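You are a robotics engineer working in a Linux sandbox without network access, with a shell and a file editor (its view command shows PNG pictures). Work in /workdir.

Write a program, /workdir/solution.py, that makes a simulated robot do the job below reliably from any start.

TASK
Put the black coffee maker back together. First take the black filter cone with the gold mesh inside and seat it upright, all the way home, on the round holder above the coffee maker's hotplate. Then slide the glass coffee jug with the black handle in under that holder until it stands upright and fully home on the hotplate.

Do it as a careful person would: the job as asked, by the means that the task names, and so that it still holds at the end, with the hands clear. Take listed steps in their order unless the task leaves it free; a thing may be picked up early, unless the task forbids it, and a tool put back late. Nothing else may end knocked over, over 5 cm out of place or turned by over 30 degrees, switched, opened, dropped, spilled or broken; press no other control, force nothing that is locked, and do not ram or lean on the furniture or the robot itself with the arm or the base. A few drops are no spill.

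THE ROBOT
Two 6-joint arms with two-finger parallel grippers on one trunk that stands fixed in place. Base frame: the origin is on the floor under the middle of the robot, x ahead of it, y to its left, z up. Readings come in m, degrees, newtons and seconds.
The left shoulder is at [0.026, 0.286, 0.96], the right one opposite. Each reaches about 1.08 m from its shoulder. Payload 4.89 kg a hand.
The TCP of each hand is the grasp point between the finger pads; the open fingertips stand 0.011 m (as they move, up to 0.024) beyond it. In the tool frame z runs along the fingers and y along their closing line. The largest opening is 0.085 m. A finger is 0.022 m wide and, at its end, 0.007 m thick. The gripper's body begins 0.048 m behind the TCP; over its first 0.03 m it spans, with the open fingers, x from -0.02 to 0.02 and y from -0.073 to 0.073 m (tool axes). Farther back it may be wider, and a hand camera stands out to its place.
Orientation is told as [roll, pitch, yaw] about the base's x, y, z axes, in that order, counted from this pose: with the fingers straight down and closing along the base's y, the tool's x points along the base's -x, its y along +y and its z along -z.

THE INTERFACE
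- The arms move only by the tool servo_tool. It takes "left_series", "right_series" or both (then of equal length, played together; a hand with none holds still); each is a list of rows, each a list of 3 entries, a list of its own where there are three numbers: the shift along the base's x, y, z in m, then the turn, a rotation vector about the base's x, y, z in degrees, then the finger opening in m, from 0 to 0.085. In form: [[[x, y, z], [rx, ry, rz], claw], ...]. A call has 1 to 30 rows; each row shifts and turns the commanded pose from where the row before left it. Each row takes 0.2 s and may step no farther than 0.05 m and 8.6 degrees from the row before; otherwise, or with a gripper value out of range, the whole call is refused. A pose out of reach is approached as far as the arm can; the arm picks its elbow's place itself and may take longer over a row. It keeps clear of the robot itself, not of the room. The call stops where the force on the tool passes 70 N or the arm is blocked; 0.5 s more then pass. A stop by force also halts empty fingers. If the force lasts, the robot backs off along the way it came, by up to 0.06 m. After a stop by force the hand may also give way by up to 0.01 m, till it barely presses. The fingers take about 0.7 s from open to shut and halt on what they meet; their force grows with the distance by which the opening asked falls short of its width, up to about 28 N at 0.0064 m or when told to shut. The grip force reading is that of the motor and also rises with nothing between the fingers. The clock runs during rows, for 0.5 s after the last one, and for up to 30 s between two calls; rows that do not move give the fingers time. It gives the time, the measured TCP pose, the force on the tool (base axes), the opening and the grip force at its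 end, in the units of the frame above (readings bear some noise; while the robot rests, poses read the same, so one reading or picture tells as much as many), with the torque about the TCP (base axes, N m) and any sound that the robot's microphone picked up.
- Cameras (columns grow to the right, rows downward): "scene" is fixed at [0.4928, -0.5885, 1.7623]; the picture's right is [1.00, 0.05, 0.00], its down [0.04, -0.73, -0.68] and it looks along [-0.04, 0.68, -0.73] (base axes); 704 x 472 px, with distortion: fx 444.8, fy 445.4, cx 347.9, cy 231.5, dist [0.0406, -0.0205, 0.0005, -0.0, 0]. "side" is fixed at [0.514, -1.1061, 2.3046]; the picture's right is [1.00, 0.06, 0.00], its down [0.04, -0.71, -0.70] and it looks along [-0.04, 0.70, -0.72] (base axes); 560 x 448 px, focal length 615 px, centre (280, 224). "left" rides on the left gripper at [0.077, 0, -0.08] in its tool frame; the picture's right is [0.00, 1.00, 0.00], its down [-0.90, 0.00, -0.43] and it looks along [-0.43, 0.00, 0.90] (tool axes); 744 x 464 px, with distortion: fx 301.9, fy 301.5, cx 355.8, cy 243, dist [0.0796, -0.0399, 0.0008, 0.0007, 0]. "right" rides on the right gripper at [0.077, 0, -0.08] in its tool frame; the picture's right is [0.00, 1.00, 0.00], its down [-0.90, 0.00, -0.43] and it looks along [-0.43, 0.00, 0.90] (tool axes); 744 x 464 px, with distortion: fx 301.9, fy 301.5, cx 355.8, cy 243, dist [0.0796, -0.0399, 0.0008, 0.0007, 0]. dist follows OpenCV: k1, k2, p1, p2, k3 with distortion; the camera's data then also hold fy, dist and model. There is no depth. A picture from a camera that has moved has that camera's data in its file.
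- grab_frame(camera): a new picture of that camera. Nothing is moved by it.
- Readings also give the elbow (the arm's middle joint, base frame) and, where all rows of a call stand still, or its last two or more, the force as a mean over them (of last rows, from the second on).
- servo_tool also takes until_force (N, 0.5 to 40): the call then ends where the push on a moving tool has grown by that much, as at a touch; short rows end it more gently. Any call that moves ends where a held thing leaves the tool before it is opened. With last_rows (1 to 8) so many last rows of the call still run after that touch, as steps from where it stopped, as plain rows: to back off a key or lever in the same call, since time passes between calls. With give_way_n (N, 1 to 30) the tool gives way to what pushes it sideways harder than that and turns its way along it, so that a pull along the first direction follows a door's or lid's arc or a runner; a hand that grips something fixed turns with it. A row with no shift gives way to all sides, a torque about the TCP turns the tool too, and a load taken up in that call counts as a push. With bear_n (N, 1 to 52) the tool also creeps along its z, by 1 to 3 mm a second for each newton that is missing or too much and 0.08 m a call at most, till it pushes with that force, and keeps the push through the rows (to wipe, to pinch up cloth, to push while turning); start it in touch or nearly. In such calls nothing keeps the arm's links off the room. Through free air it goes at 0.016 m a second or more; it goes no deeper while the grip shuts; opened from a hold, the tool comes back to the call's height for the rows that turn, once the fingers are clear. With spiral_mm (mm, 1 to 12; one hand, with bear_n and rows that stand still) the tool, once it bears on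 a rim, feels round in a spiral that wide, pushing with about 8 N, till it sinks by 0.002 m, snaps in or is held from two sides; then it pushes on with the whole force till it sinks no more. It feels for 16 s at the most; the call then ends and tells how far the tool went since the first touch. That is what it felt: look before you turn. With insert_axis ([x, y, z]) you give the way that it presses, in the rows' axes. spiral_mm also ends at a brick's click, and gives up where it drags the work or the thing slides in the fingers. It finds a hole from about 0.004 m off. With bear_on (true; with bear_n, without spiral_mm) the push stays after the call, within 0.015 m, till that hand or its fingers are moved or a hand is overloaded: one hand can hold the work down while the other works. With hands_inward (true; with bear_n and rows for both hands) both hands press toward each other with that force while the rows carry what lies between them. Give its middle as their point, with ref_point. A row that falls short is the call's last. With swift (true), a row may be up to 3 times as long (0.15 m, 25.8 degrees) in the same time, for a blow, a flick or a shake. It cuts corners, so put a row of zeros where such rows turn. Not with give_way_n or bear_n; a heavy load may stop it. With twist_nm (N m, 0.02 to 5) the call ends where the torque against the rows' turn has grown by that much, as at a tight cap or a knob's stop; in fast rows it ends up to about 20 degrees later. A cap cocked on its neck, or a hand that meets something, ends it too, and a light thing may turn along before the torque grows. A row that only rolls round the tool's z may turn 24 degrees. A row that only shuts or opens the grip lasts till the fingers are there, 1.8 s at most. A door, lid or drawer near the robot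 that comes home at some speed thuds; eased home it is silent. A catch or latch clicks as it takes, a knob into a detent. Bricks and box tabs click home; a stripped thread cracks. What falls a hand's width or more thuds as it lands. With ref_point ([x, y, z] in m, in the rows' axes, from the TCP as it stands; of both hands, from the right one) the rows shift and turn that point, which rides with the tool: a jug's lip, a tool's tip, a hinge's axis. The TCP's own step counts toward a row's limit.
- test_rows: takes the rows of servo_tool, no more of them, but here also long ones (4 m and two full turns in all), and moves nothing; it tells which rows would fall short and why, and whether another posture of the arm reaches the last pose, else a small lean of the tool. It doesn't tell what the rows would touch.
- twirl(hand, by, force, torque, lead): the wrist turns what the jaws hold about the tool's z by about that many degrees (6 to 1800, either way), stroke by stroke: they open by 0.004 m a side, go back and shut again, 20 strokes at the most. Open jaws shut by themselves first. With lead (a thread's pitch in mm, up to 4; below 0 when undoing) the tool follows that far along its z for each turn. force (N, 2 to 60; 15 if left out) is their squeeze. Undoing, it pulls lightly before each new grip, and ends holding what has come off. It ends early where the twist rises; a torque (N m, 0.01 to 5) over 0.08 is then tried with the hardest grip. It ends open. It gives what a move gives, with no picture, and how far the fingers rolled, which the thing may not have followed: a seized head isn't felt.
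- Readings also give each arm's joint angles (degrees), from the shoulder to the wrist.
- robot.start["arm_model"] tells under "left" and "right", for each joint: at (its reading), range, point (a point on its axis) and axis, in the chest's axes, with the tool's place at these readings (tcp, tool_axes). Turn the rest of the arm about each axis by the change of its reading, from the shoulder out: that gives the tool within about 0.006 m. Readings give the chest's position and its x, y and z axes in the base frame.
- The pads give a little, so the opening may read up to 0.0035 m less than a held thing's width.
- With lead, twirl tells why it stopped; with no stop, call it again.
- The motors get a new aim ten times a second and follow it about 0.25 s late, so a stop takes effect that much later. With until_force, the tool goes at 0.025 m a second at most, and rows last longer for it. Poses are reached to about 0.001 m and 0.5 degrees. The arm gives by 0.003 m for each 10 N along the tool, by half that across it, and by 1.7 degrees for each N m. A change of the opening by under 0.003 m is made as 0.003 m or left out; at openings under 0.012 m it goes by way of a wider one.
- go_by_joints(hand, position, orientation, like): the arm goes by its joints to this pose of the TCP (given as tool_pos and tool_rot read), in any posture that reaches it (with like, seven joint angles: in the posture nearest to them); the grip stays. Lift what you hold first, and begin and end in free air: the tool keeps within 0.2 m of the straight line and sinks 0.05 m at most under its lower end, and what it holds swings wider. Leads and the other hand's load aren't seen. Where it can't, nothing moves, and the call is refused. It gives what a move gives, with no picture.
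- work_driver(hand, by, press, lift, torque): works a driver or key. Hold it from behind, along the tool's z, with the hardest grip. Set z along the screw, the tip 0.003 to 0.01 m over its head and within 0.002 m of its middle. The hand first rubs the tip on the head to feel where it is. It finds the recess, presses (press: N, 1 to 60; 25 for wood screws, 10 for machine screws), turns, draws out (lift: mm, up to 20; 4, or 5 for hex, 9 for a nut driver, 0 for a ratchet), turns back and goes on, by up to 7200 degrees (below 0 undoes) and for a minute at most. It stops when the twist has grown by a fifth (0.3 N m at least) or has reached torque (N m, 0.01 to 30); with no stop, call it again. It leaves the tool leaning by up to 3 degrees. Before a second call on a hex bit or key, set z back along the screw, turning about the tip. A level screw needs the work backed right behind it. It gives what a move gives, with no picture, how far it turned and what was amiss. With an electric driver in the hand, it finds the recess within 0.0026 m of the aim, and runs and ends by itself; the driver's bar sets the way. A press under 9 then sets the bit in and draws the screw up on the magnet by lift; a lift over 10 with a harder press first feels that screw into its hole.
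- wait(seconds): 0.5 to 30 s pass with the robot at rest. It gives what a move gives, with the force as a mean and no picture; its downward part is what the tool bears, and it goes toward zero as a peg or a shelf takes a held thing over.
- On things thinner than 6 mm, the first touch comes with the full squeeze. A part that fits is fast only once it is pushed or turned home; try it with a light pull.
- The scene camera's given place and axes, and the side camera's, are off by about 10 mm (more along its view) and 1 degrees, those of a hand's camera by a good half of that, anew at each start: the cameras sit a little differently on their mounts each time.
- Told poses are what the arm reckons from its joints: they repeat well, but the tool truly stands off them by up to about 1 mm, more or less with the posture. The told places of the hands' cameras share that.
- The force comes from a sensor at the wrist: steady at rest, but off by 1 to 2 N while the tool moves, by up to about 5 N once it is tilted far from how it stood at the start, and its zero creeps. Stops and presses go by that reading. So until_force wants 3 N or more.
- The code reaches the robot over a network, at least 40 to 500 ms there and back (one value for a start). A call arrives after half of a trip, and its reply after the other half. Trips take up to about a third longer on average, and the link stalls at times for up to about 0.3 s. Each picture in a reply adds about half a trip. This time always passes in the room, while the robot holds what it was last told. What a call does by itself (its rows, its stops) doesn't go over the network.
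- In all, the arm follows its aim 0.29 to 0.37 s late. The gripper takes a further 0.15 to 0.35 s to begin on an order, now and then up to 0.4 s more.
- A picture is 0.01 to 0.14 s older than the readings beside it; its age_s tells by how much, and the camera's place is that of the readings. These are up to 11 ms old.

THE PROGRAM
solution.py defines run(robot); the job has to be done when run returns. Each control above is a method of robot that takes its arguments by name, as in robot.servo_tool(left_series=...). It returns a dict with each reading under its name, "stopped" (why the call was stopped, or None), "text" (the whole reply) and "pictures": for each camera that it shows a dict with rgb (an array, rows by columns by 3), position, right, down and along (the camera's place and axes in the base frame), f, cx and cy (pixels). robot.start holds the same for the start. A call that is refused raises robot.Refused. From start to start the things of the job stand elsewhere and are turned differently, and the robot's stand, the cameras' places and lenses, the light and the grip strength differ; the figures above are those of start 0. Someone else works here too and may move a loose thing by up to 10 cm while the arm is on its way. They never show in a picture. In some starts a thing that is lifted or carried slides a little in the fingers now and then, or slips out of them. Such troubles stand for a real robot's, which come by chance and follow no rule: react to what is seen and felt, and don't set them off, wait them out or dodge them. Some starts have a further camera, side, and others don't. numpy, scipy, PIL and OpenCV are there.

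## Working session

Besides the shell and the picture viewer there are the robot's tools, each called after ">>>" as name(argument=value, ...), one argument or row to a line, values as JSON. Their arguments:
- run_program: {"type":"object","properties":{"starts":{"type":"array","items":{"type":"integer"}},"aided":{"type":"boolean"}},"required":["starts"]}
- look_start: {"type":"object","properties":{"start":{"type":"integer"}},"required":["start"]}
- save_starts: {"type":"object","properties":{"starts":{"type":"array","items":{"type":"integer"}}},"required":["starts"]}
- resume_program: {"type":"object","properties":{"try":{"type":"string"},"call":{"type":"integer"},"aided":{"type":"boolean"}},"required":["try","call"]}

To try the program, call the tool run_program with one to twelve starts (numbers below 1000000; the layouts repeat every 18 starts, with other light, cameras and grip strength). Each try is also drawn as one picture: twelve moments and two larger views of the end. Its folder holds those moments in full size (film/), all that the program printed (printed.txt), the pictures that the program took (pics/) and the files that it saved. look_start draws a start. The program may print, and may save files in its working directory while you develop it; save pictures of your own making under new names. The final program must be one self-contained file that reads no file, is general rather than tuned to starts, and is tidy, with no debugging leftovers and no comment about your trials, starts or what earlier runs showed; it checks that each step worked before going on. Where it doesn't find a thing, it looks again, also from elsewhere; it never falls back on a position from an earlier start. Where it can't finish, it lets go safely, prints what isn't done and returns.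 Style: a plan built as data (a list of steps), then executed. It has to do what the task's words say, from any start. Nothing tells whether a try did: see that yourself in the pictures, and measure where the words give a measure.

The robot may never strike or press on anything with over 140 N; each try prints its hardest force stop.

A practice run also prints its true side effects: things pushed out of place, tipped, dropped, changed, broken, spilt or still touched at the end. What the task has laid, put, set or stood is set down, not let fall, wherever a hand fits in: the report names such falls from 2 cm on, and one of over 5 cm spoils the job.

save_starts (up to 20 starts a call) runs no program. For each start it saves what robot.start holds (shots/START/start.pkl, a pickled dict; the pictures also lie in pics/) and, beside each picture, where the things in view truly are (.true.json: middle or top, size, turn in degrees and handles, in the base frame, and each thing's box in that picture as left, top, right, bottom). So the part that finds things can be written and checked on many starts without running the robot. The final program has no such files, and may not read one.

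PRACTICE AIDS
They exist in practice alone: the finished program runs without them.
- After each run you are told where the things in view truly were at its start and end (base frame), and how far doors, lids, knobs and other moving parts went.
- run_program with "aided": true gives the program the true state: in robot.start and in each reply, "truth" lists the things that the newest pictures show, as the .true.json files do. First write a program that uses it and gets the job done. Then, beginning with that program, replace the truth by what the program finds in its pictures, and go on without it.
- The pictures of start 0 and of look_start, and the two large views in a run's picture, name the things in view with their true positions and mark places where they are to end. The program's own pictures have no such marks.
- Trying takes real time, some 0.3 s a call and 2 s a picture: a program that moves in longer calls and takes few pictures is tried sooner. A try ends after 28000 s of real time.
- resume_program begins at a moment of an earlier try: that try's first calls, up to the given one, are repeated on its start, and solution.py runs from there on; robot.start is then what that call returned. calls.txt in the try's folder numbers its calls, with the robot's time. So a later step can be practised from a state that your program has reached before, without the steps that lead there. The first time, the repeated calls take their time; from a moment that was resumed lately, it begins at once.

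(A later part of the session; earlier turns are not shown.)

>>> run_program(
  starts=[38,39,40,41,42,43,44,45,46,47,48,49],
)

```text
start 38: the program ran to its end; ended at 239 s after 126 calls; force stops 0; side effects: none; picture: runs/022_start38/film.png
truly, at the start (base frame, m): permanent mesh coffee filter middle [0.548, 0.202, 0.988], turned -90.0 degrees; coffee maker filter seat top [0.548, 0.22, 1.098], turned -84.0 degrees; coffee jug middle [0.632, -0.094, 0.962], turned 99.0 degrees; coffee maker hotplate top [0.548, 0.22, 0.94], turned -84.0 degrees; coffee maker water tank middle [0.531, 0.38, 1.133], turned -84.0 degrees; microwave timer dial middle [0.633, -0.103, 1.529], turned to 0.0 degrees (shut 0.0, open 300.0); coffee maker middle [0.54, 0.295, 1.077], turned -84.0 degrees; hood light button middle [0.566, -0.34, 1.476], slid to -0.0 (shut 0.0, open 0.003); coffee maker switch middle [0.468, 0.177, 0.921], slid to -0.0 (shut 0.0, open 0.003); microwave power dial middle [0.633, -0.103, 1.634], turned to 180.0 degrees (shut 0.0, open 180.0); microwave door middle [0.661, 0.131, 1.576], turned to 0.0 degrees (shut 0.0, open 100.0); coffee maker plug middle [0.71, 0.488, 1.1], turned 0.0 degrees
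truly, at the end (base frame, m): permanent mesh coffee filter middle [0.546, 0.201, 1.146], turned -93.0 degrees; coffee maker filter seat top [0.548, 0.22, 1.098], turned -84.0 degrees; coffee jug middle [0.547, 0.197, 1.002], turned -93.0 degrees; coffee maker hotplate top [0.548, 0.22, 0.94], turned -84.0 degrees; coffee maker switch middle [0.468, 0.177, 0.921], slid to -0.0 (shut 0.0, open 0.003); kitchen roll middle [0.8, -0.075, 1.021], turned -90.0 degrees; coffee maker water tank middle [0.531, 0.38, 1.133], turned -84.0 degrees; kitchen roll holder middle [0.8, -0.075, 1.062], turned -90.0 degrees; toaster cancel button middle [0.768, 0.086, 0.936], slid to -0.0 (shut 0.0, open 0.002); coffee maker middle [0.54, 0.295, 1.077], turned -84.0 degrees; toaster lever middle [0.824, 0.153, 1.023], slid to -0.0 (shut 0.0, open 0.072); toaster browning dial middle [0.823, 0.062, 0.936], turned to 100.0 degrees (shut 0.0, open 250.0); microwave timer dial middle [0.633, -0.103, 1.529], turned to 0.0 degrees (shut 0.0, open 300.0); kitchen roll middle [0.87, -0.19, 1.012], turned -90.0 degrees; cutlery drawer middle [0.606, -0.11, 0.777], slid to 0.0 (shut 0.0, open 0.408); toaster middle [0.834, 0.181, 0.99], turned -20.0 degrees
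truly, parts that move: microwave timer dial turns from 0 (shut) to 300 (open) degrees: 0 at the start, 0 to 0 on the way, 0 at the end; hood light button slides from 0 (shut) to 3 (open) mm: -0 at the start, -0 to -0 on the way, -0 at the end; coffee maker switch slides from 0 (shut) to 3 (open) mm: -0 at the start, -0 to -0 on the way, -0 at the end; microwave power dial turns from 0 (shut) to 180 (open) degrees: 180 at the start, 180 to 180 on the way, 180 at the end; microwave door turns from 0 (shut) to 100 (open) degrees: 0 at the start, 0 to 0 on the way, 0 at the end; toaster lever slides from 0 (shut) to 72 (open) mm: -0 at the start, -0 to -0 on the way, -0 at the end; toaster browning dial turns from 0 (shut) to 250 (open) degrees: 100 at the start, 100 to 100 on the way, 100 at the end; cutlery drawer slides from 0 (shut) to 408 (open) mm: 0 at the start, 0 to 0 on the way, 0 at the end
Done: the filter is seated on its holder and the jug stands home on the hotplate.

start 39: the program ran to its end; ended at 241 s after 155 calls; force stops 0; side effects: none; picture: runs/022_start39/film.png
truly, at the start (base frame, m): permanent mesh coffee filter middle [0.598, 0.152, 0.988], turned -90.0 degrees; coffee maker filter seat top [0.598, 0.17, 1.098], turned -84.0 degrees; coffee jug middle [0.631, -0.167, 0.962], turned 94.0 degrees; coffee maker water tank middle [0.581, 0.329, 1.133], turned -84.0 degrees; microwave timer dial middle [0.683, -0.154, 1.529], turned to 0.0 degrees (shut 0.0, open 300.0); hood light button middle [0.616, -0.39, 1.476], slid to -0.0 (shut 0.0, open 0.003); microwave door middle [0.711, 0.081, 1.576], turned to 0.0 degrees (shut 0.0, open 100.0)
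truly, at the end (base frame, m): permanent mesh coffee filter middle [0.597, 0.152, 1.146], turned -93.0 degrees; coffee maker filter seat top [0.598, 0.17, 1.098], turned -84.0 degrees; coffee jug middle [0.597, 0.147, 1.002], turned -93.0 degrees; coffee maker hotplate top [0.598, 0.17, 0.94], turned -84.0 degrees; coffee maker switch middle [0.518, 0.127, 0.921], slid to -0.0 (shut 0.0, open 0.003); kitchen roll middle [0.85, -0.125, 1.021], turned -90.0 degrees; coffee maker water tank middle [0.581, 0.329, 1.133], turned -84.0 degrees; kitchen roll holder middle [0.85, -0.125, 1.062], turned -90.0 degrees; toaster cancel button middle [0.818, 0.036, 0.936], slid to -0.0 (shut 0.0, open 0.002); coffee maker middle [0.59, 0.245, 1.077], turned -84.0 degrees; toaster lever middle [0.874, 0.103, 1.023], slid to -0.0 (shut 0.0, open 0.072); microwave timer dial middle [0.683, -0.154, 1.529], turned to 0.0 degrees (shut 0.0, open 300.0); toaster browning dial middle [0.873, 0.012, 0.936], turned to 100.0 degrees (shut 0.0, open 250.0); kitchen roll middle [0.92, -0.24, 1.012], turned -90.0 degrees; cutlery drawer middle [0.656, -0.16, 0.777], slid to 0.0 (shut 0.0, open 0.408); toaster middle [0.884, 0.131, 0.99], turned -20.0 degrees
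truly, parts that move: microwave timer dial turns from 0 (shut) to 300 (open) degrees: 0 at the start, 0 to 0 on the way, 0 at the end; hood light button slides from 0 (shut) to 3 (open) mm: -0 at the start, -0 to -0 on the way, -0 at the end; microwave door turns from 0 (shut) to 100 (open) degrees: 0 at the start, 0 to 0 on the way, 0 at the end; coffee maker switch slides from 0 (shut) to 3 (open) mm: -0 at the start, -0 to -0 on the way, -0 at the end; toaster cancel button slides from 0 (shut) to 2 (open) mm: -0 at the start, -0 to -0 on the way, -0 at the end; toaster lever slides from 0 (shut) to 72 (open) mm: -0 at the start, -0 to -0 on the way, -0 at the end; toaster browning dial turns from 0 (shut) to 250 (open) degrees: 100 at the start, 100 to 100 on the way, 100 at the end; cutlery drawer slides from 0 (shut) to 408 (open) mm: 0 at the start, 0 to 0 on the way, 0 at the end
Trouble: the filter has slid in the fingers
Done: the filter is seated on its holder and the jug stands home on the hotplate.

start 40: the program ran to its end; ended at 198 s after 126 calls; force stops 0; side effects: none; picture: runs/022_start40/film.png
truly, at the start (base frame, m): permanent mesh coffee filter middle [0.648, 0.102, 0.988], turned -90.0 degrees; coffee maker filter seat top [0.648, 0.12, 1.098], turned -84.0 degrees; coffee jug middle [0.656, -0.102, 0.962], turned -75.0 degrees; coffee maker water tank middle [0.631, 0.279, 1.133], turned -84.0 degrees; microwave timer dial middle [0.733, -0.204, 1.529], turned to 0.0 degrees (shut 0.0, open 300.0)
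truly, at the end (base frame, m): permanent mesh coffee filter middle [0.647, 0.103, 1.146], turned -94.0 degrees; coffee maker filter seat top [0.648, 0.12, 1.098], turned -84.0 degrees; coffee jug middle [0.646, 0.097, 1.002], turned -94.0 degrees; coffee maker hotplate top [0.648, 0.12, 0.94], turned -84.0 degrees; coffee maker switch middle [0.568, 0.077, 0.921], slid to -0.0 (shut 0.0, open 0.003); kitchen roll middle [0.9, -0.175, 1.021], turned -90.0 degrees; coffee maker water tank middle [0.631, 0.279, 1.133], turned -84.0 degrees; kitchen roll holder middle [0.9, -0.175, 1.062], turned -90.0 degrees; toaster cancel button middle [0.868, -0.014, 0.936], slid to -0.0 (shut 0.0, open 0.002); coffee maker middle [0.64, 0.195, 1.077], turned -84.0 degrees; toaster lever middle [0.924, 0.052, 1.023], slid to -0.0 (shut 0.0, open 0.072); microwave timer dial middle [0.733, -0.204, 1.529], turned to 0.0 degrees (shut 0.0, open 300.0); toaster browning dial middle [0.923, -0.038, 0.936], turned to 100.0 degrees (shut 0.0, open 250.0); kitchen roll middle [0.97, -0.29, 1.012], turned -90.0 degrees; cutlery drawer middle [0.706, -0.21, 0.777], slid to 0.0 (shut 0.0, open 0.408); toaster middle [0.934, 0.081, 0.99], turned -20.0 degrees
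truly, parts that move: microwave timer dial turns from 0 (shut) to 300 (open) degrees: 0 at the start, 0 to 0 on the way, 0 at the end; coffee maker switch slides from 0 (shut) to 3 (open) mm: -0 at the start, -0 to -0 on the way, -0 at the end; hood light button slides from 0 (shut) to 3 (open) mm: -0 at the start, -0 to -0 on the way, -0 at the end; toaster lever slides from 0 (shut) to 72 (open) mm: -0 at the start, -0 to -0 on the way, -0 at the end; toaster browning dial turns from 0 (shut) to 250 (open) degrees: 100 at the start, 100 to 100 on the way, 100 at the end; cutlery drawer slides from 0 (shut) to 408 (open) mm: 0 at the start, 0 to 0 on the way, 0 at the end; toaster cancel button slides from 0 (shut) to 2 (open) mm: -0 at the start, -0 to -0 on the way, -0 at the end; utensil drawer slides from 0 (shut) to 408 (open) mm: 0 at the start, 0 to 0 on the way, 0 at the end
Done: the filter is seated on its holder and the jug stands home on the hotplate.

start 41: the program ran to its end; ended at 218 s after 126 calls; force stops 0; side effects: none; picture: runs/022_start41/film.png
truly, at the start (base frame, m): permanent mesh coffee filter middle [0.598, 0.102, 0.988], turned -90.0 degrees; coffee maker filter seat top [0.598, 0.12, 1.098], turned -84.0 degrees; coffee jug middle [0.559, -0.204, 0.962], turned 114.0 degrees; coffee maker hotplate top [0.598, 0.12, 0.94], turned -84.0 degrees; coffee maker water tank middle [0.581, 0.279, 1.133], turned -84.0 degrees; coffee maker middle [0.59, 0.195, 1.077], turned -84.0 degrees; microwave timer dial middle [0.683, -0.204, 1.529], turned to 0.0 degrees (shut 0.0, open 300.0); coffee maker switch middle [0.518, 0.077, 0.921], slid to -0.0 (shut 0.0, open 0.003); hood light button middle [0.616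, -0.44, 1.476], slid to -0.0 (shut 0.0, open 0.003)
truly, at the end (base frame, m): permanent mesh coffee filter middle [0.597, 0.103, 1.146], turned -94.0 degrees; coffee maker filter seat top [0.598, 0.12, 1.098], turned -84.0 degrees; coffee jug middle [0.596, 0.097, 1.002], turned -93.0 degrees; coffee maker hotplate top [0.598, 0.12, 0.94], turned -84.0 degrees; coffee maker switch middle [0.518, 0.077, 0.921], slid to -0.0 (shut 0.0, open 0.003); kitchen roll middle [0.85, -0.175, 1.021], turned -90.0 degrees; coffee maker water tank middle [0.581, 0.279, 1.133], turned -84.0 degrees; kitchen roll holder middle [0.85, -0.175, 1.062], turned -90.0 degrees; toaster cancel button middle [0.818, -0.014, 0.936], slid to -0.0 (shut 0.0, open 0.002); coffee maker middle [0.59, 0.195, 1.077], turned -84.0 degrees; toaster lever middle [0.874, 0.053, 1.023], slid to -0.0 (shut 0.0, open 0.072); microwave timer dial middle [0.683, -0.204, 1.529], turned to 0.0 degrees (shut 0.0, open 300.0); toaster browning dial middle [0.873, -0.038, 0.936], turned to 100.0 degrees (shut 0.0, open 250.0); kitchen roll middle [0.92, -0.29, 1.012], turned -90.0 degrees; cutlery drawer middle [0.656, -0.21, 0.777], slid to 0.0 (shut 0.0, open 0.408); toaster middle [0.884, 0.081, 0.99], turned -20.0 degrees
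truly, parts that move: microwave timer dial turns from 0 (shut) to 300 (open) degrees: 0 at the start, 0 to 0 on the way, 0 at the end; coffee maker switch slides from 0 (shut) to 3 (open) mm: -0 at the start, -0 to -0 on the way, -0 at the end; hood light button slides from 0 (shut) to 3 (open) mm: -0 at the start, -0 to -0 on the way, -0 at the end; toaster lever slides from 0 (shut) to 72 (open) mm: -0 at the start, -0 to -0 on the way, -0 at the end; toaster browning dial turns from 0 (shut) to 250 (open) degrees: 100 at the start, 100 to 100 on the way, 100 at the end; cutlery drawer slides from 0 (shut) to 408 (open) mm: 0 at the start, 0 to 0 on the way, 0 at the end; toaster cancel button slides from 0 (shut) to 2 (open) mm: -0 at the start, -0 to -0 on the way, -0 at the end; oven temperature knob turns from 0 (shut) to 250 (open) degrees: 0 at the start, 0 to 0 on the way, 0 at the end
Done: the filter is seated on its holder and the jug stands home on the hotplate.

start 42: the program ran to its end; ended at 230 s after 144 calls; force stops 0; side effects: none; picture: runs/022_start42/film.png
truly, at the start (base frame, m): permanent mesh coffee filter middle [0.548, 0.202, 0.988], turned -90.0 degrees; coffee maker filter seat top [0.548, 0.22, 1.098], turned -84.0 degrees; coffee jug middle [0.556, -0.014, 0.962], turned 84.0 degrees; coffee maker hotplate top [0.548, 0.22, 0.94], turned -84.0 degrees; coffee maker water tank middle [0.531, 0.38, 1.133], turned -84.0 degrees; microwave timer dial middle [0.633, -0.103, 1.529], turned to 0.0 degrees (shut 0.0, open 300.0); hood light button middle [0.566, -0.34, 1.476], slid to -0.0 (shut 0.0, open 0.003); microwave power dial middle [0.633, -0.103, 1.634], turned to 180.0 degrees (shut 0.0,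 open 180.0); microwave door middle [0.661, 0.131, 1.576], turned to 0.0 degrees (shut 0.0, open 100.0); coffee maker middle [0.54, 0.295, 1.077], turned -84.0 degrees
truly, at the end (base frame, m): permanent mesh coffee filter middle [0.547, 0.203, 1.146], turned -93.0 degrees; coffee maker filter seat top [0.548, 0.22, 1.098], turned -84.0 degrees; coffee jug middle [0.546, 0.197, 1.002], turned -93.0 degrees; coffee maker hotplate top [0.548, 0.22, 0.94], turned -84.0 degrees; coffee maker switch middle [0.468, 0.177, 0.921], slid to -0.0 (shut 0.0, open 0.003); kitchen roll middle [0.8, -0.075, 1.021], turned -90.0 degrees; coffee maker water tank middle [0.531, 0.38, 1.133], turned -84.0 degrees; kitchen roll holder middle [0.8, -0.075, 1.062], turned -90.0 degrees; toaster cancel button middle [0.768, 0.086, 0.936], slid to -0.0 (shut 0.0, open 0.002); coffee maker middle [0.54, 0.295, 1.077], turned -84.0 degrees; toaster lever middle [0.824, 0.153, 1.023], slid to -0.0 (shut 0.0, open 0.072); microwave timer dial middle [0.633, -0.103, 1.529], turned to 0.0 degrees (shut 0.0, open 300.0); toaster browning dial middle [0.823, 0.062, 0.936], turned to 100.0 degrees (shut 0.0, open 250.0); kitchen roll middle [0.87, -0.19, 1.012], turned -90.0 degrees; cutlery drawer middle [0.606, -0.11, 0.777], slid to 0.0 (shut 0.0, open 0.408); toaster middle [0.834, 0.181, 0.99], turned -20.0 degrees
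truly, parts that move: microwave timer dial turns from 0 (shut) to 300 (open) degrees: 0 at the start, 0 to 0 on the way, 0 at the end; hood light button slides from 0 (shut) to 3 (open) mm: -0 at the start, -0 to -0 on the way, -0 at the end; microwave power dial turns from 0 (shut) to 180 (open) degrees: 180 at the start, 180 to 180 on the way, 180 at the end; microwave door turns from 0 (shut) to 100 (open) degrees: 0 at the start, 0 to 0 on the way, 0 at the end; coffee maker switch slides from 0 (shut) to 3 (open) mm: -0 at the start, -0 to -0 on the way, -0 at the end; toaster lever slides from 0 (shut) to 72 (open) mm: -0 at the start, -0 to -0 on the way, -0 at the end; toaster browning dial turns from 0 (shut) to 250 (open) degrees: 100 at the start, 100 to 100 on the way, 100 at the end; cutlery drawer slides from 0 (shut) to 408 (open) mm: 0 at the start, 0 to 0 on the way, 0 at the end
Trouble: the jug is no longer where it was seen
Done: the filter is seated on its holder and the jug stands home on the hotplate.

start 43: the program ran to its end; ended at 255 s after 126 calls; force stops 0; side effects: none; picture: runs/022_start43/film.png
truly, at the start (base frame, m): permanent mesh coffee filter middle [0.598, 0.152, 0.988], turned -90.0 degrees; coffee maker filter seat top [0.598, 0.17, 1.098], turned -84.0 degrees; coffee jug middle [0.684, -0.217, 0.962], turned -74.0 degrees; coffee maker hotplate top [0.598, 0.17, 0.94], turned -84.0 degrees; coffee maker water tank middle [0.581, 0.329, 1.133], turned -84.0 degrees; coffee maker middle [0.59, 0.245, 1.077], turned -84.0 degrees; microwave timer dial middle [0.683, -0.154, 1.529], turned to 0.0 degrees (shut 0.0, open 300.0); coffee maker switch middle [0.518, 0.127, 0.921], slid to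 -0.0 (shut 0.0, open 0.003); hood light button middle [0.616, -0.39, 1.476], slid to -0.0 (shut 0.0, open 0.003); coffee maker plug middle [0.76, 0.438, 1.1], turned 0.0 degrees
truly, at the end (base frame, m): permanent mesh coffee filter middle [0.597, 0.153, 1.146], turned -94.0 degrees; coffee maker filter seat top [0.598, 0.17, 1.098], turned -84.0 degrees; coffee jug middle [0.597, 0.146, 1.002], turned -93.0 degrees; coffee maker hotplate top [0.598, 0.17, 0.94], turned -84.0 degrees; coffee maker switch middle [0.518, 0.127, 0.921], slid to -0.0 (shut 0.0, open 0.003); kitchen roll middle [0.85, -0.125, 1.021], turned -90.0 degrees; coffee maker water tank middle [0.581, 0.329, 1.133], turned -84.0 degrees; kitchen roll holder middle [0.85, -0.125, 1.062], turned -90.0 degrees; toaster cancel button middle [0.818, 0.036, 0.936], slid to -0.0 (shut 0.0, open 0.002); coffee maker middle [0.59, 0.245, 1.077], turned -84.0 degrees; toaster lever middle [0.874, 0.103, 1.023], slid to -0.0 (shut 0.0, open 0.072); microwave timer dial middle [0.683, -0.154, 1.529], turned to 0.0 degrees (shut 0.0, open 300.0); toaster browning dial middle [0.873, 0.012, 0.936], turned to 100.0 degrees (shut 0.0, open 250.0); kitchen roll middle [0.92, -0.24, 1.012], turned -90.0 degrees; cutlery drawer middle [0.656, -0.16, 0.777], slid to 0.0 (shut 0.0, open 0.408); toaster middle [0.884, 0.131, 0.99], turned -20.0 degrees
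truly, parts that move: microwave timer dial turns from 0 (shut) to 300 (open) degrees: 0 at the start, 0 to 0 on the way, 0 at the end; coffee maker switch slides from 0 (shut) to 3 (open) mm: -0 at the start, -0 to -0 on the way, -0 at the end; hood light button slides from 0 (shut) to 3 (open) mm: -0 at the start, -0 to -0 on the way, -0 at the end; toaster lever slides from 0 (shut) to 72 (open) mm: -0 at the start, -0 to -0 on the way, -0 at the end; toaster browning dial turns from 0 (shut) to 250 (open) degrees: 100 at the start, 100 to 100 on the way, 100 at the end; cutlery drawer slides from 0 (shut) to 408 (open) mm: 0 at the start, 0 to 0 on the way, 0 at the end; toaster cancel button slides from 0 (shut) to 2 (open) mm: -0 at the start, -0 to -0 on the way, -0 at the end; oven temperature knob turns from 0 (shut) to 250 (open) degrees: 0 at the start, 0 to 0 on the way, 0 at the end
Done: the filter is seated on its holder and the jug stands home on the hotplate.

start 44: the program ran to its end; ended at 212 s after 126 calls; force stops 0; side effects: none; picture: runs/022_start44/film.png
truly, at the start (base frame, m): permanent mesh coffee filter middle [0.598, 0.152, 0.988], turned -90.0 degrees; coffee maker filter seat top [0.598, 0.17, 1.098], turned -84.0 degrees; coffee jug middle [0.574, -0.195, 0.962], turned 81.0 degrees; coffee maker hotplate top [0.598, 0.17, 0.94], turned -84.0 degrees; coffee maker water tank middle [0.581, 0.329, 1.133], turned -84.0 degrees; coffee maker middle [0.59, 0.245, 1.077], turned -84.0 degrees; microwave timer dial middle [0.683, -0.154, 1.529], turned to 0.0 degrees (shut 0.0, open 300.0); coffee maker switch middle [0.518, 0.127, 0.921], slid to -0.0 (shut 0.0, open 0.003); hood light button middle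 [0.616, -0.39, 1.476], slid to -0.0 (shut 0.0, open 0.003); coffee maker plug middle [0.76, 0.438, 1.1], turned 0.0 degrees
truly, at the end (base frame, m): permanent mesh coffee filter middle [0.597, 0.152, 1.146], turned -93.0 degrees; coffee maker filter seat top [0.598, 0.17, 1.098], turned -84.0 degrees; coffee jug middle [0.597, 0.146, 1.002], turned -93.0 degrees; coffee maker hotplate top [0.598, 0.17, 0.94], turned -84.0 degrees; coffee maker switch middle [0.518, 0.127, 0.921], slid to -0.0 (shut 0.0, open 0.003); kitchen roll middle [0.85, -0.125, 1.021], turned -90.0 degrees; coffee maker water tank middle [0.581, 0.329, 1.133], turned -84.0 degrees; kitchen roll holder middle [0.85, -0.125, 1.062], turned -90.0 degrees; toaster cancel button middle [0.818, 0.036, 0.936], slid to -0.0 (shut 0.0, open 0.002); coffee maker middle [0.59, 0.245, 1.077], turned -84.0 degrees; toaster lever middle [0.874, 0.103, 1.023], slid to -0.0 (shut 0.0, open 0.072); microwave timer dial middle [0.683, -0.154, 1.529], turned to 0.0 degrees (shut 0.0, open 300.0); toaster browning dial middle [0.873, 0.012, 0.936], turned to 100.0 degrees (shut 0.0, open 250.0); kitchen roll middle [0.92, -0.24, 1.012], turned -90.0 degrees; cutlery drawer middle [0.656, -0.16, 0.777], slid to 0.0 (shut 0.0, open 0.408); toaster middle [0.884, 0.131, 0.99], turned -20.0 degrees
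truly, parts that move: microwave timer dial turns from 0 (shut) to 300 (open) degrees: 0 at the start, 0 to 0 on the way, 0 at the end; coffee maker switch slides from 0 (shut) to 3 (open) mm: -0 at the start, -0 to -0 on the way, -0 at the end; hood light button slides from 0 (shut) to 3 (open) mm: -0 at the start, -0 to -0 on the way, -0 at the end; toaster lever slides from 0 (shut) to 72 (open) mm: -0 at the start, -0 to -0 on the way, -0 at the end; toaster browning dial turns from 0 (shut) to 250 (open) degrees: 100 at the start, 100 to 100 on the way, 100 at the end; cutlery drawer slides from 0 (shut) to 408 (open) mm: 0 at the start, 0 to 0 on the way, 0 at the end; toaster cancel button slides from 0 (shut) to 2 (open) mm: -0 at the start, -0 to -0 on the way, -0 at the end; oven temperature knob turns from 0 (shut) to 250 (open) degrees: 0 at the start, 0 to 0 on the way, 0 at the end
Done: the filter is seated on its holder and the jug stands home on the hotplate.

start 45: the program ran to its end; ended at 285 s after 152 calls; force stops 0; side effects: none; picture: runs/022_start45/film.png
truly, at the start (base frame, m): permanent mesh coffee filter middle [0.598, 0.152, 0.988], turned -90.0 degrees; coffee maker filter seat top [0.598, 0.17, 1.098], turned -84.0 degrees; coffee jug middle [0.618, -0.056, 0.962], turned -119.0 degrees; coffee maker water tank middle [0.581, 0.329, 1.133], turned -84.0 degrees; microwave timer dial middle [0.683, -0.154, 1.529], turned to 0.0 degrees (shut 0.0, open 300.0)
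truly, at the end (base frame, m): permanent mesh coffee filter middle [0.598, 0.153, 1.146], turned -93.0 degrees; coffee maker filter seat top [0.598, 0.17, 1.098], turned -84.0 degrees; coffee jug middle [0.597, 0.147, 1.002], turned -93.0 degrees; coffee maker hotplate top [0.598, 0.17, 0.94], turned -84.0 degrees; coffee maker switch middle [0.518, 0.127, 0.921], slid to -0.0 (shut 0.0, open 0.003); kitchen roll middle [0.85, -0.125, 1.021], turned -90.0 degrees; coffee maker water tank middle [0.581, 0.329, 1.133], turned -84.0 degrees; kitchen roll holder middle [0.85, -0.125, 1.062], turned -90.0 degrees; toaster cancel button middle [0.818, 0.036, 0.936], slid to -0.0 (shut 0.0, open 0.002); coffee maker middle [0.59, 0.245, 1.077], turned -84.0 degrees; toaster lever middle [0.874, 0.103, 1.023], slid to -0.0 (shut 0.0, open 0.072); microwave timer dial middle [0.683, -0.154, 1.529], turned to 0.0 degrees (shut 0.0, open 300.0); toaster browning dial middle [0.873, 0.012, 0.936], turned to 100.0 degrees (shut 0.0, open 250.0); kitchen roll middle [0.92, -0.24, 1.012], turned -90.0 degrees; cutlery drawer middle [0.656, -0.16, 0.777], slid to 0.0 (shut 0.0, open 0.408); toaster middle [0.884, 0.131, 0.99], turned -20.0 degrees
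truly, parts that move: microwave timer dial turns from 0 (shut) to 300 (open) degrees: 0 at the start, 0 to 0 on the way, 0 at the end; coffee maker switch slides from 0 (shut) to 3 (open) mm: -0 at the start, -0 to -0 on the way, -0 at the end; toaster cancel button slides from 0 (shut) to 2 (open) mm: -0 at the start, -0 to -0 on the way, -0 at the end; toaster lever slides from 0 (shut) to 72 (open) mm: -0 at the start, -0 to -0 on the way, -0 at the end; toaster browning dial turns from 0 (shut) to 250 (open) degrees: 100 at the start, 100 to 100 on the way, 100 at the end; cutlery drawer slides from 0 (shut) to 408 (open) mm: 0 at the start, 0 to 0 on the way, 0 at the end; utensil drawer slides from 0 (shut) to 408 (open) mm: 0 at the start, 0 to 0 on the way, 0 at the end; oven temperature knob turns from 0 (shut) to 250 (open) degrees: 0 at the start, 0 to 0 on the way, 0 at the end
Trouble: the filter has slid in the fingers
Done: the filter is seated on its holder and the jug stands home on the hotplate.

start 46: the program ran to its end; ended at 283 s after 152 calls; force stops 0; side effects: none; picture: runs/022_start46/film.png
truly, at the start (base frame, m): permanent mesh coffee filter middle [0.648, 0.202, 0.988], turned -90.0 degrees; coffee maker filter seat top [0.648, 0.22, 1.098], turned -84.0 degrees; coffee jug middle [0.608, -0.024, 0.962], turned -166.0 degrees; coffee maker water tank middle [0.631, 0.379, 1.133], turned -84.0 degrees; microwave timer dial middle [0.733, -0.104, 1.529], turned to 0.0 degrees (shut 0.0, open 300.0)
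truly, at the end (base frame, m): permanent mesh coffee filter middle [0.647, 0.201, 1.146], turned -93.0 degrees; coffee maker filter seat top [0.648, 0.22, 1.098], turned -84.0 degrees; coffee jug middle [0.646, 0.196, 1.002], turned -93.0 degrees; coffee maker hotplate top [0.648, 0.22, 0.94], turned -84.0 degrees; coffee maker switch middle [0.568, 0.177, 0.921], slid to -0.0 (shut 0.0, open 0.003); kitchen roll middle [0.9, -0.075, 1.021], turned -90.0 degrees; coffee maker water tank middle [0.631, 0.379, 1.133], turned -84.0 degrees; kitchen roll holder middle [0.9, -0.075, 1.062], turned -90.0 degrees; toaster cancel button middle [0.868, 0.086, 0.936], slid to -0.0 (shut 0.0, open 0.002); coffee maker middle [0.64, 0.295, 1.077], turned -84.0 degrees; toaster lever middle [0.924, 0.152, 1.023], slid to -0.0 (shut 0.0, open 0.072); microwave timer dial middle [0.733, -0.104, 1.529], turned to 0.0 degrees (shut 0.0, open 300.0); toaster browning dial middle [0.923, 0.062, 0.936], turned to 100.0 degrees (shut 0.0, open 250.0); kitchen roll middle [0.97, -0.19, 1.012], turned -90.0 degrees; cutlery drawer middle [0.706, -0.11, 0.777], slid to 0.0 (shut 0.0, open 0.408); toaster middle [0.934, 0.181, 0.99], turned -20.0 degrees
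truly, parts that move: microwave timer dial turns from 0 (shut) to 300 (open) degrees: 0 at the start, 0 to 0 on the way, 0 at the end; coffee maker switch slides from 0 (shut) to 3 (open) mm: -0 at the start, -0 to -0 on the way, -0 at the end; toaster cancel button slides from 0 (shut) to 2 (open) mm: -0 at the start, -0 to -0 on the way, -0 at the end; toaster lever slides from 0 (shut) to 72 (open) mm: -0 at the start, -0 to -0 on the way, -0 at the end; toaster browning dial turns from 0 (shut) to 250 (open) degrees: 100 at the start, 100 to 100 on the way, 100 at the end; cutlery drawer slides from 0 (shut) to 408 (open) mm: 0 at the start, 0 to 0 on the way, 0 at the end; oven temperature knob turns from 0 (shut) to 250 (open) degrees: 0 at the start, 0 to 0 on the way, 0 at the end; utensil drawer slides from 0 (shut) to 408 (open) mm: 0 at the start, 0 to 0 on the way, 0 at the end
Trouble: the jug has slid in the fingers
Trouble: the filter has slid in the fingers
Done: the filter is seated on its holder and the jug stands home on the hotplate.

start 47: the program ran to its end; ended at 214 s after 138 calls; force stops 0; side effects: none; picture: runs/022_start47/film.png
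truly, at the start (base frame, m): permanent mesh coffee filter middle [0.598, 0.102, 0.988], turned -90.0 degrees; coffee maker filter seat top [0.598, 0.12, 1.098], turned -84.0 degrees; coffee jug middle [0.534, -0.112, 0.962], turned 171.0 degrees; coffee maker water tank middle [0.581, 0.28, 1.133], turned -84.0 degrees; microwave timer dial middle [0.683, -0.203, 1.529], turned to 0.0 degrees (shut 0.0, open 300.0); hood light button middle [0.616, -0.44, 1.476], slid to -0.0 (shut 0.0, open 0.003); microwave power dial middle [0.683, -0.203, 1.634], turned to 180.0 degrees (shut 0.0, open 180.0); microwave door middle [0.711, 0.031, 1.576], turned to 0.0 degrees (shut 0.0, open 100.0)
truly, at the end (base frame, m): permanent mesh coffee filter middle [0.598, 0.103, 1.146], turned -93.0 degrees; coffee maker filter seat top [0.598, 0.12, 1.098], turned -84.0 degrees; coffee jug middle [0.597, 0.097, 1.002], turned -93.0 degrees; coffee maker hotplate top [0.598, 0.12, 0.94], turned -84.0 degrees; coffee maker switch middle [0.518, 0.077, 0.921], slid to -0.0 (shut 0.0, open 0.003); kitchen roll middle [0.85, -0.175, 1.021], turned -90.0 degrees; coffee maker water tank middle [0.581, 0.28, 1.133], turned -84.0 degrees; kitchen roll holder middle [0.85, -0.175, 1.062], turned -90.0 degrees; toaster cancel button middle [0.818, -0.014, 0.936], slid to -0.0 (shut 0.0, open 0.002); coffee maker middle [0.59, 0.195, 1.077], turned -84.0 degrees; toaster lever middle [0.874, 0.053, 1.023], slid to -0.0 (shut 0.0, open 0.072); microwave timer dial middle [0.683, -0.203, 1.529], turned to 0.0 degrees (shut 0.0, open 300.0); toaster browning dial middle [0.873, -0.038, 0.936], turned to 100.0 degrees (shut 0.0, open 250.0); kitchen roll middle [0.92, -0.29, 1.012], turned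 -90.0 degrees; cutlery drawer middle [0.656, -0.21, 0.777], slid to 0.0 (shut 0.0, open 0.408); toaster middle [0.884, 0.081, 0.99], turned -20.0 degrees
truly, parts that move: microwave timer dial turns from 0 (shut) to 300 (open) degrees: 0 at the start, 0 to 0 on the way, 0 at the end; hood light button slides from 0 (shut) to 3 (open) mm: -0 at the start, -0 to -0 on the way, -0 at the end; microwave power dial turns from 0 (shut) to 180 (open) degrees: 180 at the start, 180 to 180 on the way, 180 at the end; microwave door turns from 0 (shut) to 100 (open) degrees: 0 at the start, 0 to 0 on the way, 0 at the end; coffee maker switch slides from 0 (shut) to 3 (open) mm: -0 at the start, -0 to -0 on the way, -0 at the end; toaster cancel button slides from 0 (shut) to 2 (open) mm: -0 at the start, -0 to -0 on the way, -0 at the end; toaster lever slides from 0 (shut) to 72 (open) mm: -0 at the start, -0 to -0 on the way, -0 at the end; toaster browning dial turns from 0 (shut) to 250 (open) degrees: 100 at the start, 100 to 100 on the way, 100 at the end
Trouble: the filter is no longer where it was seen
Done: the filter is seated on its holder and the jug stands home on the hotplate.

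start 48: the program ran to its end; ended at 223 s after 133 calls; force stops 0; side effects: none; picture: runs/022_start48/film.png
truly, at the start (base frame, m): permanent mesh coffee filter middle [0.648, 0.152, 0.988], turned -90.0 degrees; coffee maker filter seat top [0.648, 0.17, 1.098], turned -84.0 degrees; coffee jug middle [0.569, -0.066, 0.962], turned -159.0 degrees; coffee maker water tank middle [0.631, 0.329, 1.133], turned -84.0 degrees; coffee maker middle [0.64, 0.245, 1.077], turned -84.0 degrees; coffee maker plug middle [0.81, 0.438, 1.1], turned 0.0 degrees; coffee maker switch middle [0.568, 0.127, 0.921], slid to -0.0 (shut 0.0, open 0.003)
truly, at the end (base frame, m): permanent mesh coffee filter middle [0.647, 0.151, 1.146], turned -93.0 degrees; coffee maker filter seat top [0.648, 0.17, 1.098], turned -84.0 degrees; coffee jug middle [0.646, 0.147, 1.002], turned -93.0 degrees; coffee maker hotplate top [0.648, 0.17, 0.94], turned -84.0 degrees; coffee maker switch middle [0.568, 0.127, 0.921], slid to -0.0 (shut 0.0, open 0.003); kitchen roll middle [0.9, -0.125, 1.021], turned -90.0 degrees; coffee maker water tank middle [0.631, 0.329, 1.133], turned -84.0 degrees; kitchen roll holder middle [0.9, -0.125, 1.062], turned -90.0 degrees; toaster cancel button middle [0.868, 0.036, 0.936], slid to -0.0 (shut 0.0, open 0.002); coffee maker middle [0.64, 0.245, 1.077], turned -84.0 degrees; toaster lever middle [0.924, 0.102, 1.023], slid to -0.0 (shut 0.0, open 0.072); toaster browning dial middle [0.923, 0.012, 0.936], turned to 100.0 degrees (shut 0.0, open 250.0); kitchen roll middle [0.97, -0.24, 1.012], turned -90.0 degrees; cutlery drawer middle [0.706, -0.16, 0.777], slid to 0.0 (shut 0.0, open 0.408); toaster middle [0.934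, 0.131, 0.99], turned -20.0 degrees; microwave turntable middle [0.919, 0.072, 1.474], turned to 0.0 degrees (shut 0.0, open 90.0)
truly, parts that move: coffee maker switch slides from 0 (shut) to 3 (open) mm: -0 at the start, -0 to -0 on the way, -0 at the end; toaster cancel button slides from 0 (shut) to 2 (open) mm: -0 at the start, -0 to -0 on the way, -0 at the end; toaster lever slides from 0 (shut) to 72 (open) mm: -0 at the start, -0 to -0 on the way, -0 at the end; toaster browning dial turns from 0 (shut) to 250 (open) degrees: 100 at the start, 100 to 100 on the way, 100 at the end; cutlery drawer slides from 0 (shut) to 408 (open) mm: 0 at the start, 0 to 0 on the way, 0 at the end; oven temperature knob turns from 0 (shut) to 250 (open) degrees: 0 at the start, 0 to 0 on the way, 0 at the end; utensil drawer slides from 0 (shut) to 408 (open) mm: 0 at the start, 0 to 0 on the way, 0 at the end; front left plate knob turns from 0 (shut) to 180 (open) degrees: 0 at the start, 0 to 0 on the way, 0 at the end
Trouble: the jug is no longer where it was seen
Done: the filter is seated on its holder and the jug stands home on the hotplate.

start 49: the program ran to its end; ended at 375 s after 194 calls; force stops 0; side effects: none; picture: runs/022_start49/film.png
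truly, at the start (base frame, m): permanent mesh coffee filter middle [0.598, 0.202, 0.988], turned -90.0 degrees; coffee maker filter seat top [0.598, 0.22, 1.098], turned -84.0 degrees; coffee jug middle [0.58, -0.147, 0.962], turned -72.0 degrees; coffee maker hotplate top [0.598, 0.22, 0.94], turned -84.0 degrees; coffee maker water tank middle [0.581, 0.379, 1.133], turned -84.0 degrees; coffee maker middle [0.59, 0.295, 1.077], turned -84.0 degrees; microwave timer dial middle [0.683, -0.104, 1.529], turned to 0.0 degrees (shut 0.0, open 300.0); hood light button middle [0.616, -0.34, 1.476], slid to -0.0 (shut 0.0, open 0.003); coffee maker plug middle [0.76, 0.488, 1.1], turned 0.0 degrees; coffee maker switch middle [0.518, 0.177, 0.921], slid to -0.0 (shut 0.0, open 0.003)
truly, at the end (base frame, m): permanent mesh coffee filter middle [0.597, 0.202, 1.146], turned -92.0 degrees; coffee maker filter seat top [0.598, 0.22, 1.098], turned -84.0 degrees; coffee jug middle [0.596, 0.197, 1.002], turned -93.0 degrees; coffee maker hotplate top [0.598, 0.22, 0.94], turned -84.0 degrees; coffee maker switch middle [0.518, 0.177, 0.921], slid to -0.0 (shut 0.0, open 0.003); kitchen roll middle [0.85, -0.075, 1.021], turned -90.0 degrees; coffee maker water tank middle [0.581, 0.379, 1.133], turned -84.0 degrees; kitchen roll holder middle [0.85, -0.075, 1.062], turned -90.0 degrees; toaster cancel button middle [0.818, 0.086, 0.936], slid to -0.0 (shut 0.0, open 0.002); coffee maker middle [0.59, 0.295, 1.077], turned -84.0 degrees; toaster lever middle [0.874, 0.153, 1.023], slid to -0.0 (shut 0.0, open 0.072); microwave timer dial middle [0.683, -0.104, 1.529], turned to 0.0 degrees (shut 0.0, open 300.0); toaster browning dial middle [0.873, 0.062, 0.936],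 turned to 100.0 degrees (shut 0.0, open 250.0); kitchen roll middle [0.92, -0.19, 1.012], turned -90.0 degrees; cutlery drawer middle [0.656, -0.11, 0.777], slid to 0.0 (shut 0.0, open 0.408); toaster middle [0.884, 0.181, 0.99], turned -20.0 degrees
truly, parts that move: microwave timer dial turns from 0 (shut) to 300 (open) degrees: 0 at the start, 0 to 0 on the way, 0 at the end; hood light button slides from 0 (shut) to 3 (open) mm: -0 at the start, -0 to -0 on the way, -0 at the end; coffee maker switch slides from 0 (shut) to 3 (open) mm: -0 at the start, -0 to -0 on the way, -0 at the end; toaster lever slides from 0 (shut) to 72 (open) mm: -0 at the start, -0 to -0 on the way, -0 at the end; toaster browning dial turns from 0 (shut) to 250 (open) degrees: 100 at the start, 100 to 100 on the way, 100 at the end; cutlery drawer slides from 0 (shut) to 408 (open) mm: 0 at the start, 0 to 0 on the way, 0 at the end; toaster cancel button slides from 0 (shut) to 2 (open) mm: -0 at the start, -0 to -0 on the way, -0 at the end; oven temperature knob turns from 0 (shut) to 250 (open) degrees: 0 at the start, 0 to 0 on the way, 0 at the end
Trouble: the jug slipped out of the fingers
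Trouble: the jug slipped out of the fingers
Trouble: the filter has slid in the fingers
Done: the filter is seated on its holder and the jug stands home on the hotplate.
```

View /workdir/runs/022_start49/film.png

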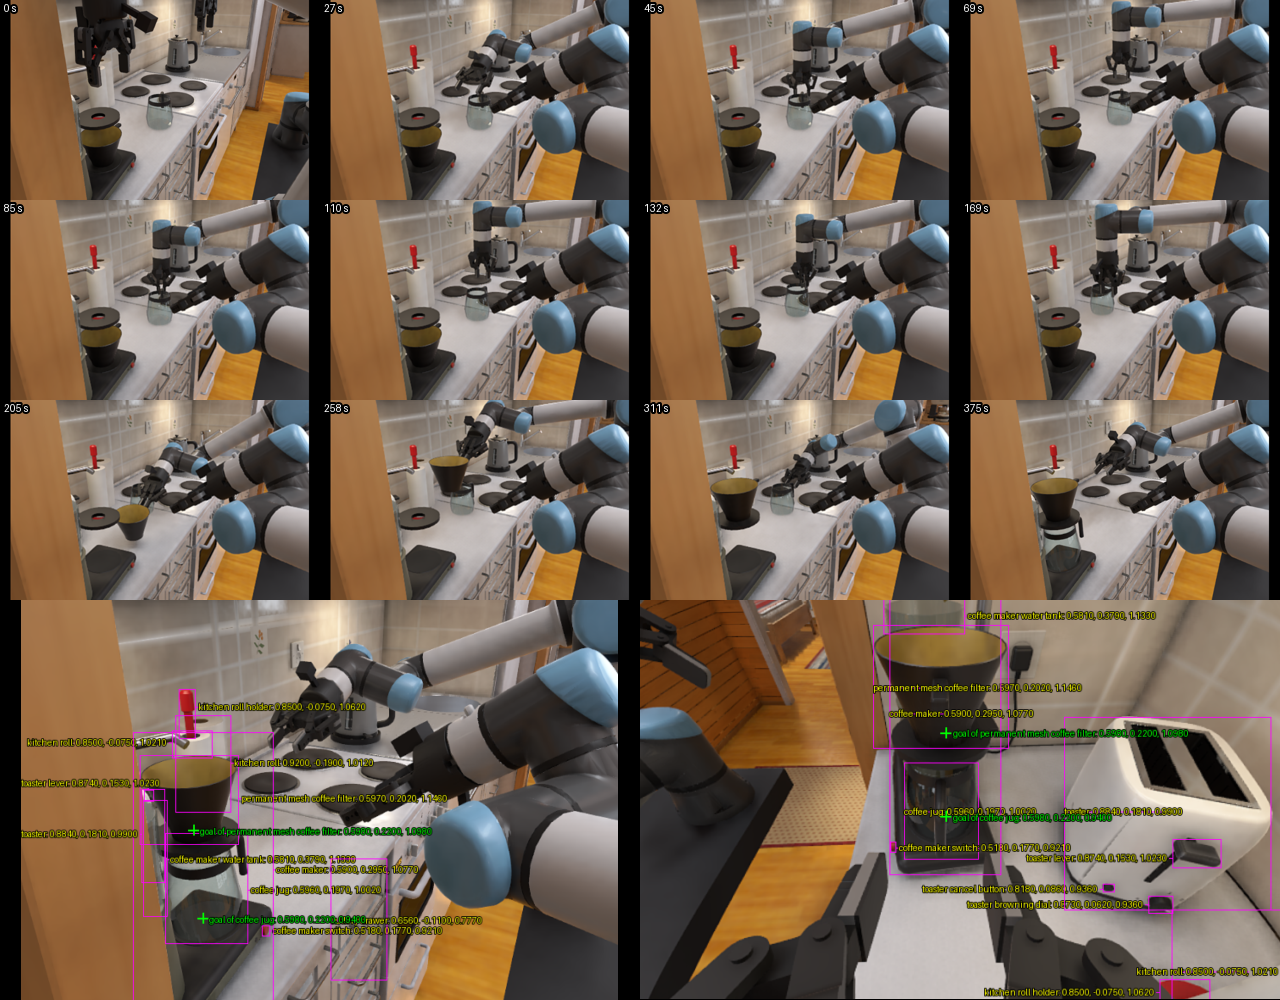

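View /workdir/runs/022_start47/film.png

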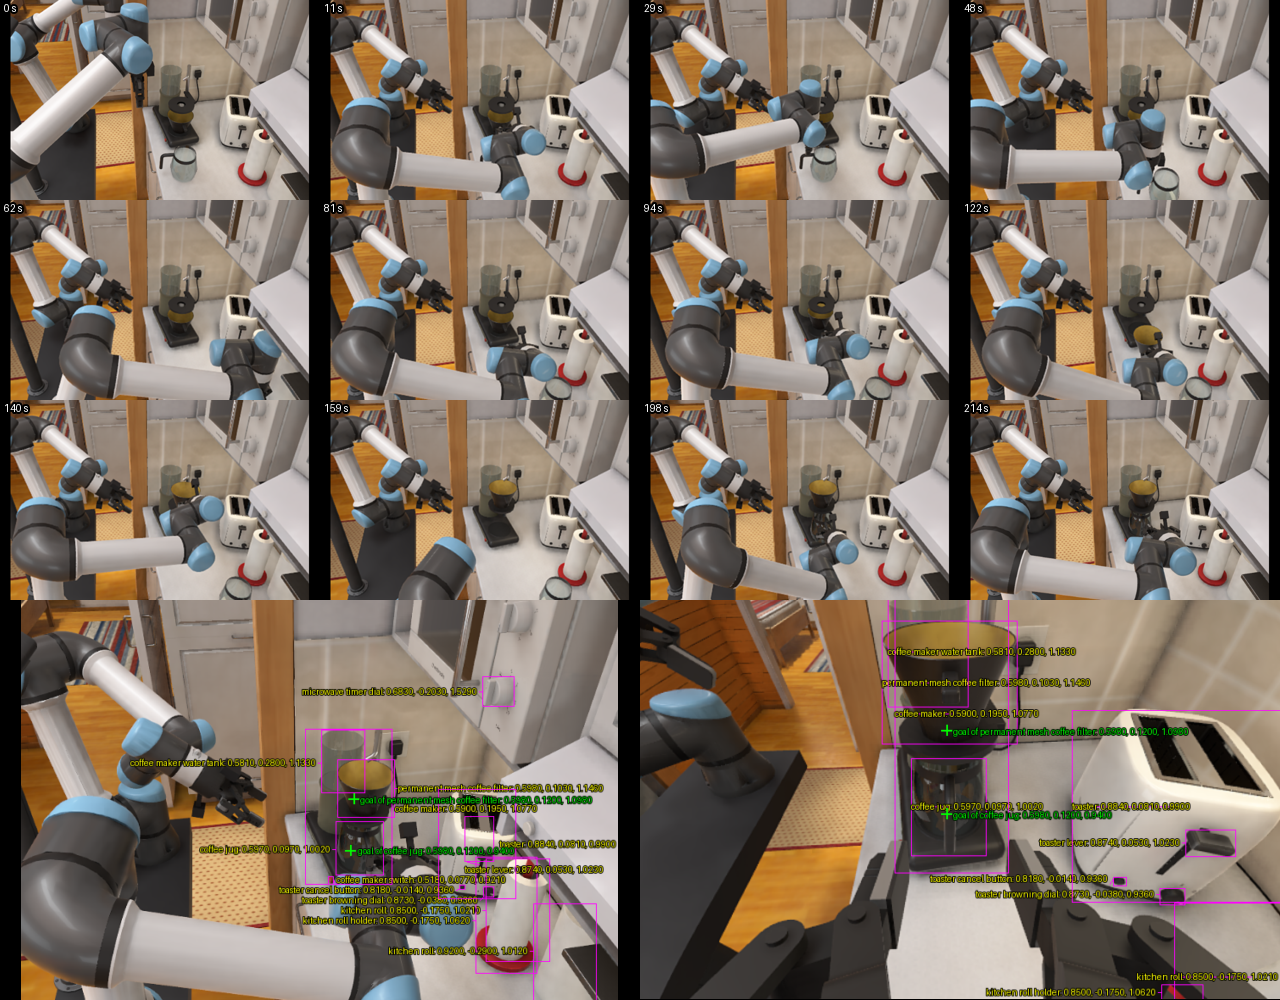

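```bash
cd /workdir/runs; ls 022_start49; for s in 47 49 42 48; do echo == $s; cat 022_start$s/printed.txt; done; grep -n -i "stop\|thud\|sound\|left the" 022_start49/calls.txt | head -20; head -5 022_start49/calls.txt
```

```text
calls.txt
film
film.png
pics
printed.txt
solution.py
== 47
Trouble: the filter is no longer where it was seen
Done: the filter is seated on its holder and the jug stands home on the hotplate.
== 49
Trouble: the jug slipped out of the fingers
Trouble: the jug slipped out of the fingers
Trouble: the filter has slid in the fingers
Done: the filter is seated on its holder and the jug stands home on the hotplate.
== 42
Trouble: the jug is no longer where it was seen
Done: the filter is seated on its holder and the jug stands home on the hotplate.
== 48
Trouble: the jug is no longer where it was seen
Done: the filter is seated on its holder and the jug stands home on the hotplate.
1 0.3 s grab_frame
2 1.1 s grab_frame
3 8.2 s servo_tool
4 8.6 s grab_frame
5 9.2 s grab_frame
```

```bash
cd /workdir/runs/022_start47; ls pics | grep left.png | tr '\n' ' '; echo; sed -n 40,75p calls.txt | tr '\n' ';'; python - <<'E'
import glob,cv2,numpy as np
fs=sorted(glob.glob('pics/*_left.png'))
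sel=fs[12:21]
ims=[cv2.putText(cv2.imread(f)[40:400,150:630].copy(),f.split('/')[1],(5,20),0,.6,(0,255,255),2) for f in sel]
cv2.imwrite('/workdir/dev/m47.png',np.vstack([np.hstack(ims[i:i+3]) for i in (0,3,6)]))
E
```

```text
000_left.png 001_left.png 005_left.png 008_left.png 012_left.png 020_left.png 024_left.png 027_left.png 032_left.png 036_left.png 040_left.png 044_left.png 047_left.png 054_left.png 062_left.png 066_left.png 072_left.png 076_left.png 080_left.png 083_left.png 088_left.png 092_left.png 096_left.png 099_left.png 103_left.png 106_left.png 109_left.png 116_left.png 121_left.png 124_left.png 128_left.png 132_left.png 136_left.png 139_left.png 142_left.png 146_left.png 149_left.png 152_left.png 159_left.png 162_left.png 
40 67.2 s servo_tool;41 68.9 s servo_tool;42 70.2 s servo_tool;43 71.3 s servo_tool;44 71.4 s grab_frame;45 71.5 s grab_frame;46 75.1 s servo_tool;47 80.8 s servo_tool;48 82.5 s servo_tool;49 83.8 s servo_tool;50 83.9 s grab_frame;51 84.0 s grab_frame;52 88.2 s servo_tool;53 88.3 s grab_frame;54 88.4 s grab_frame;55 91.6 s servo_tool;56 92.9 s servo_tool;57 94.0 s servo_tool;58 94.1 s grab_frame;59 94.2 s grab_frame;60 96.8 s servo_tool;61 98.1 s servo_tool;62 98.2 s grab_frame;63 98.3 s grab_frame;64 102.5 s servo_tool;65 102.6 s grab_frame;66 102.8 s grab_frame;67 106.9 s servo_tool;68 106.9 s grab_frame;69 107.0 s grab_frame;70 111.3 s servo_tool;71 112.9 s servo_tool;72 112.9 s grab_frame;73 113.1 s grab_frame;74 122.1 s servo_tool;75 122.1 s grab_frame;
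```

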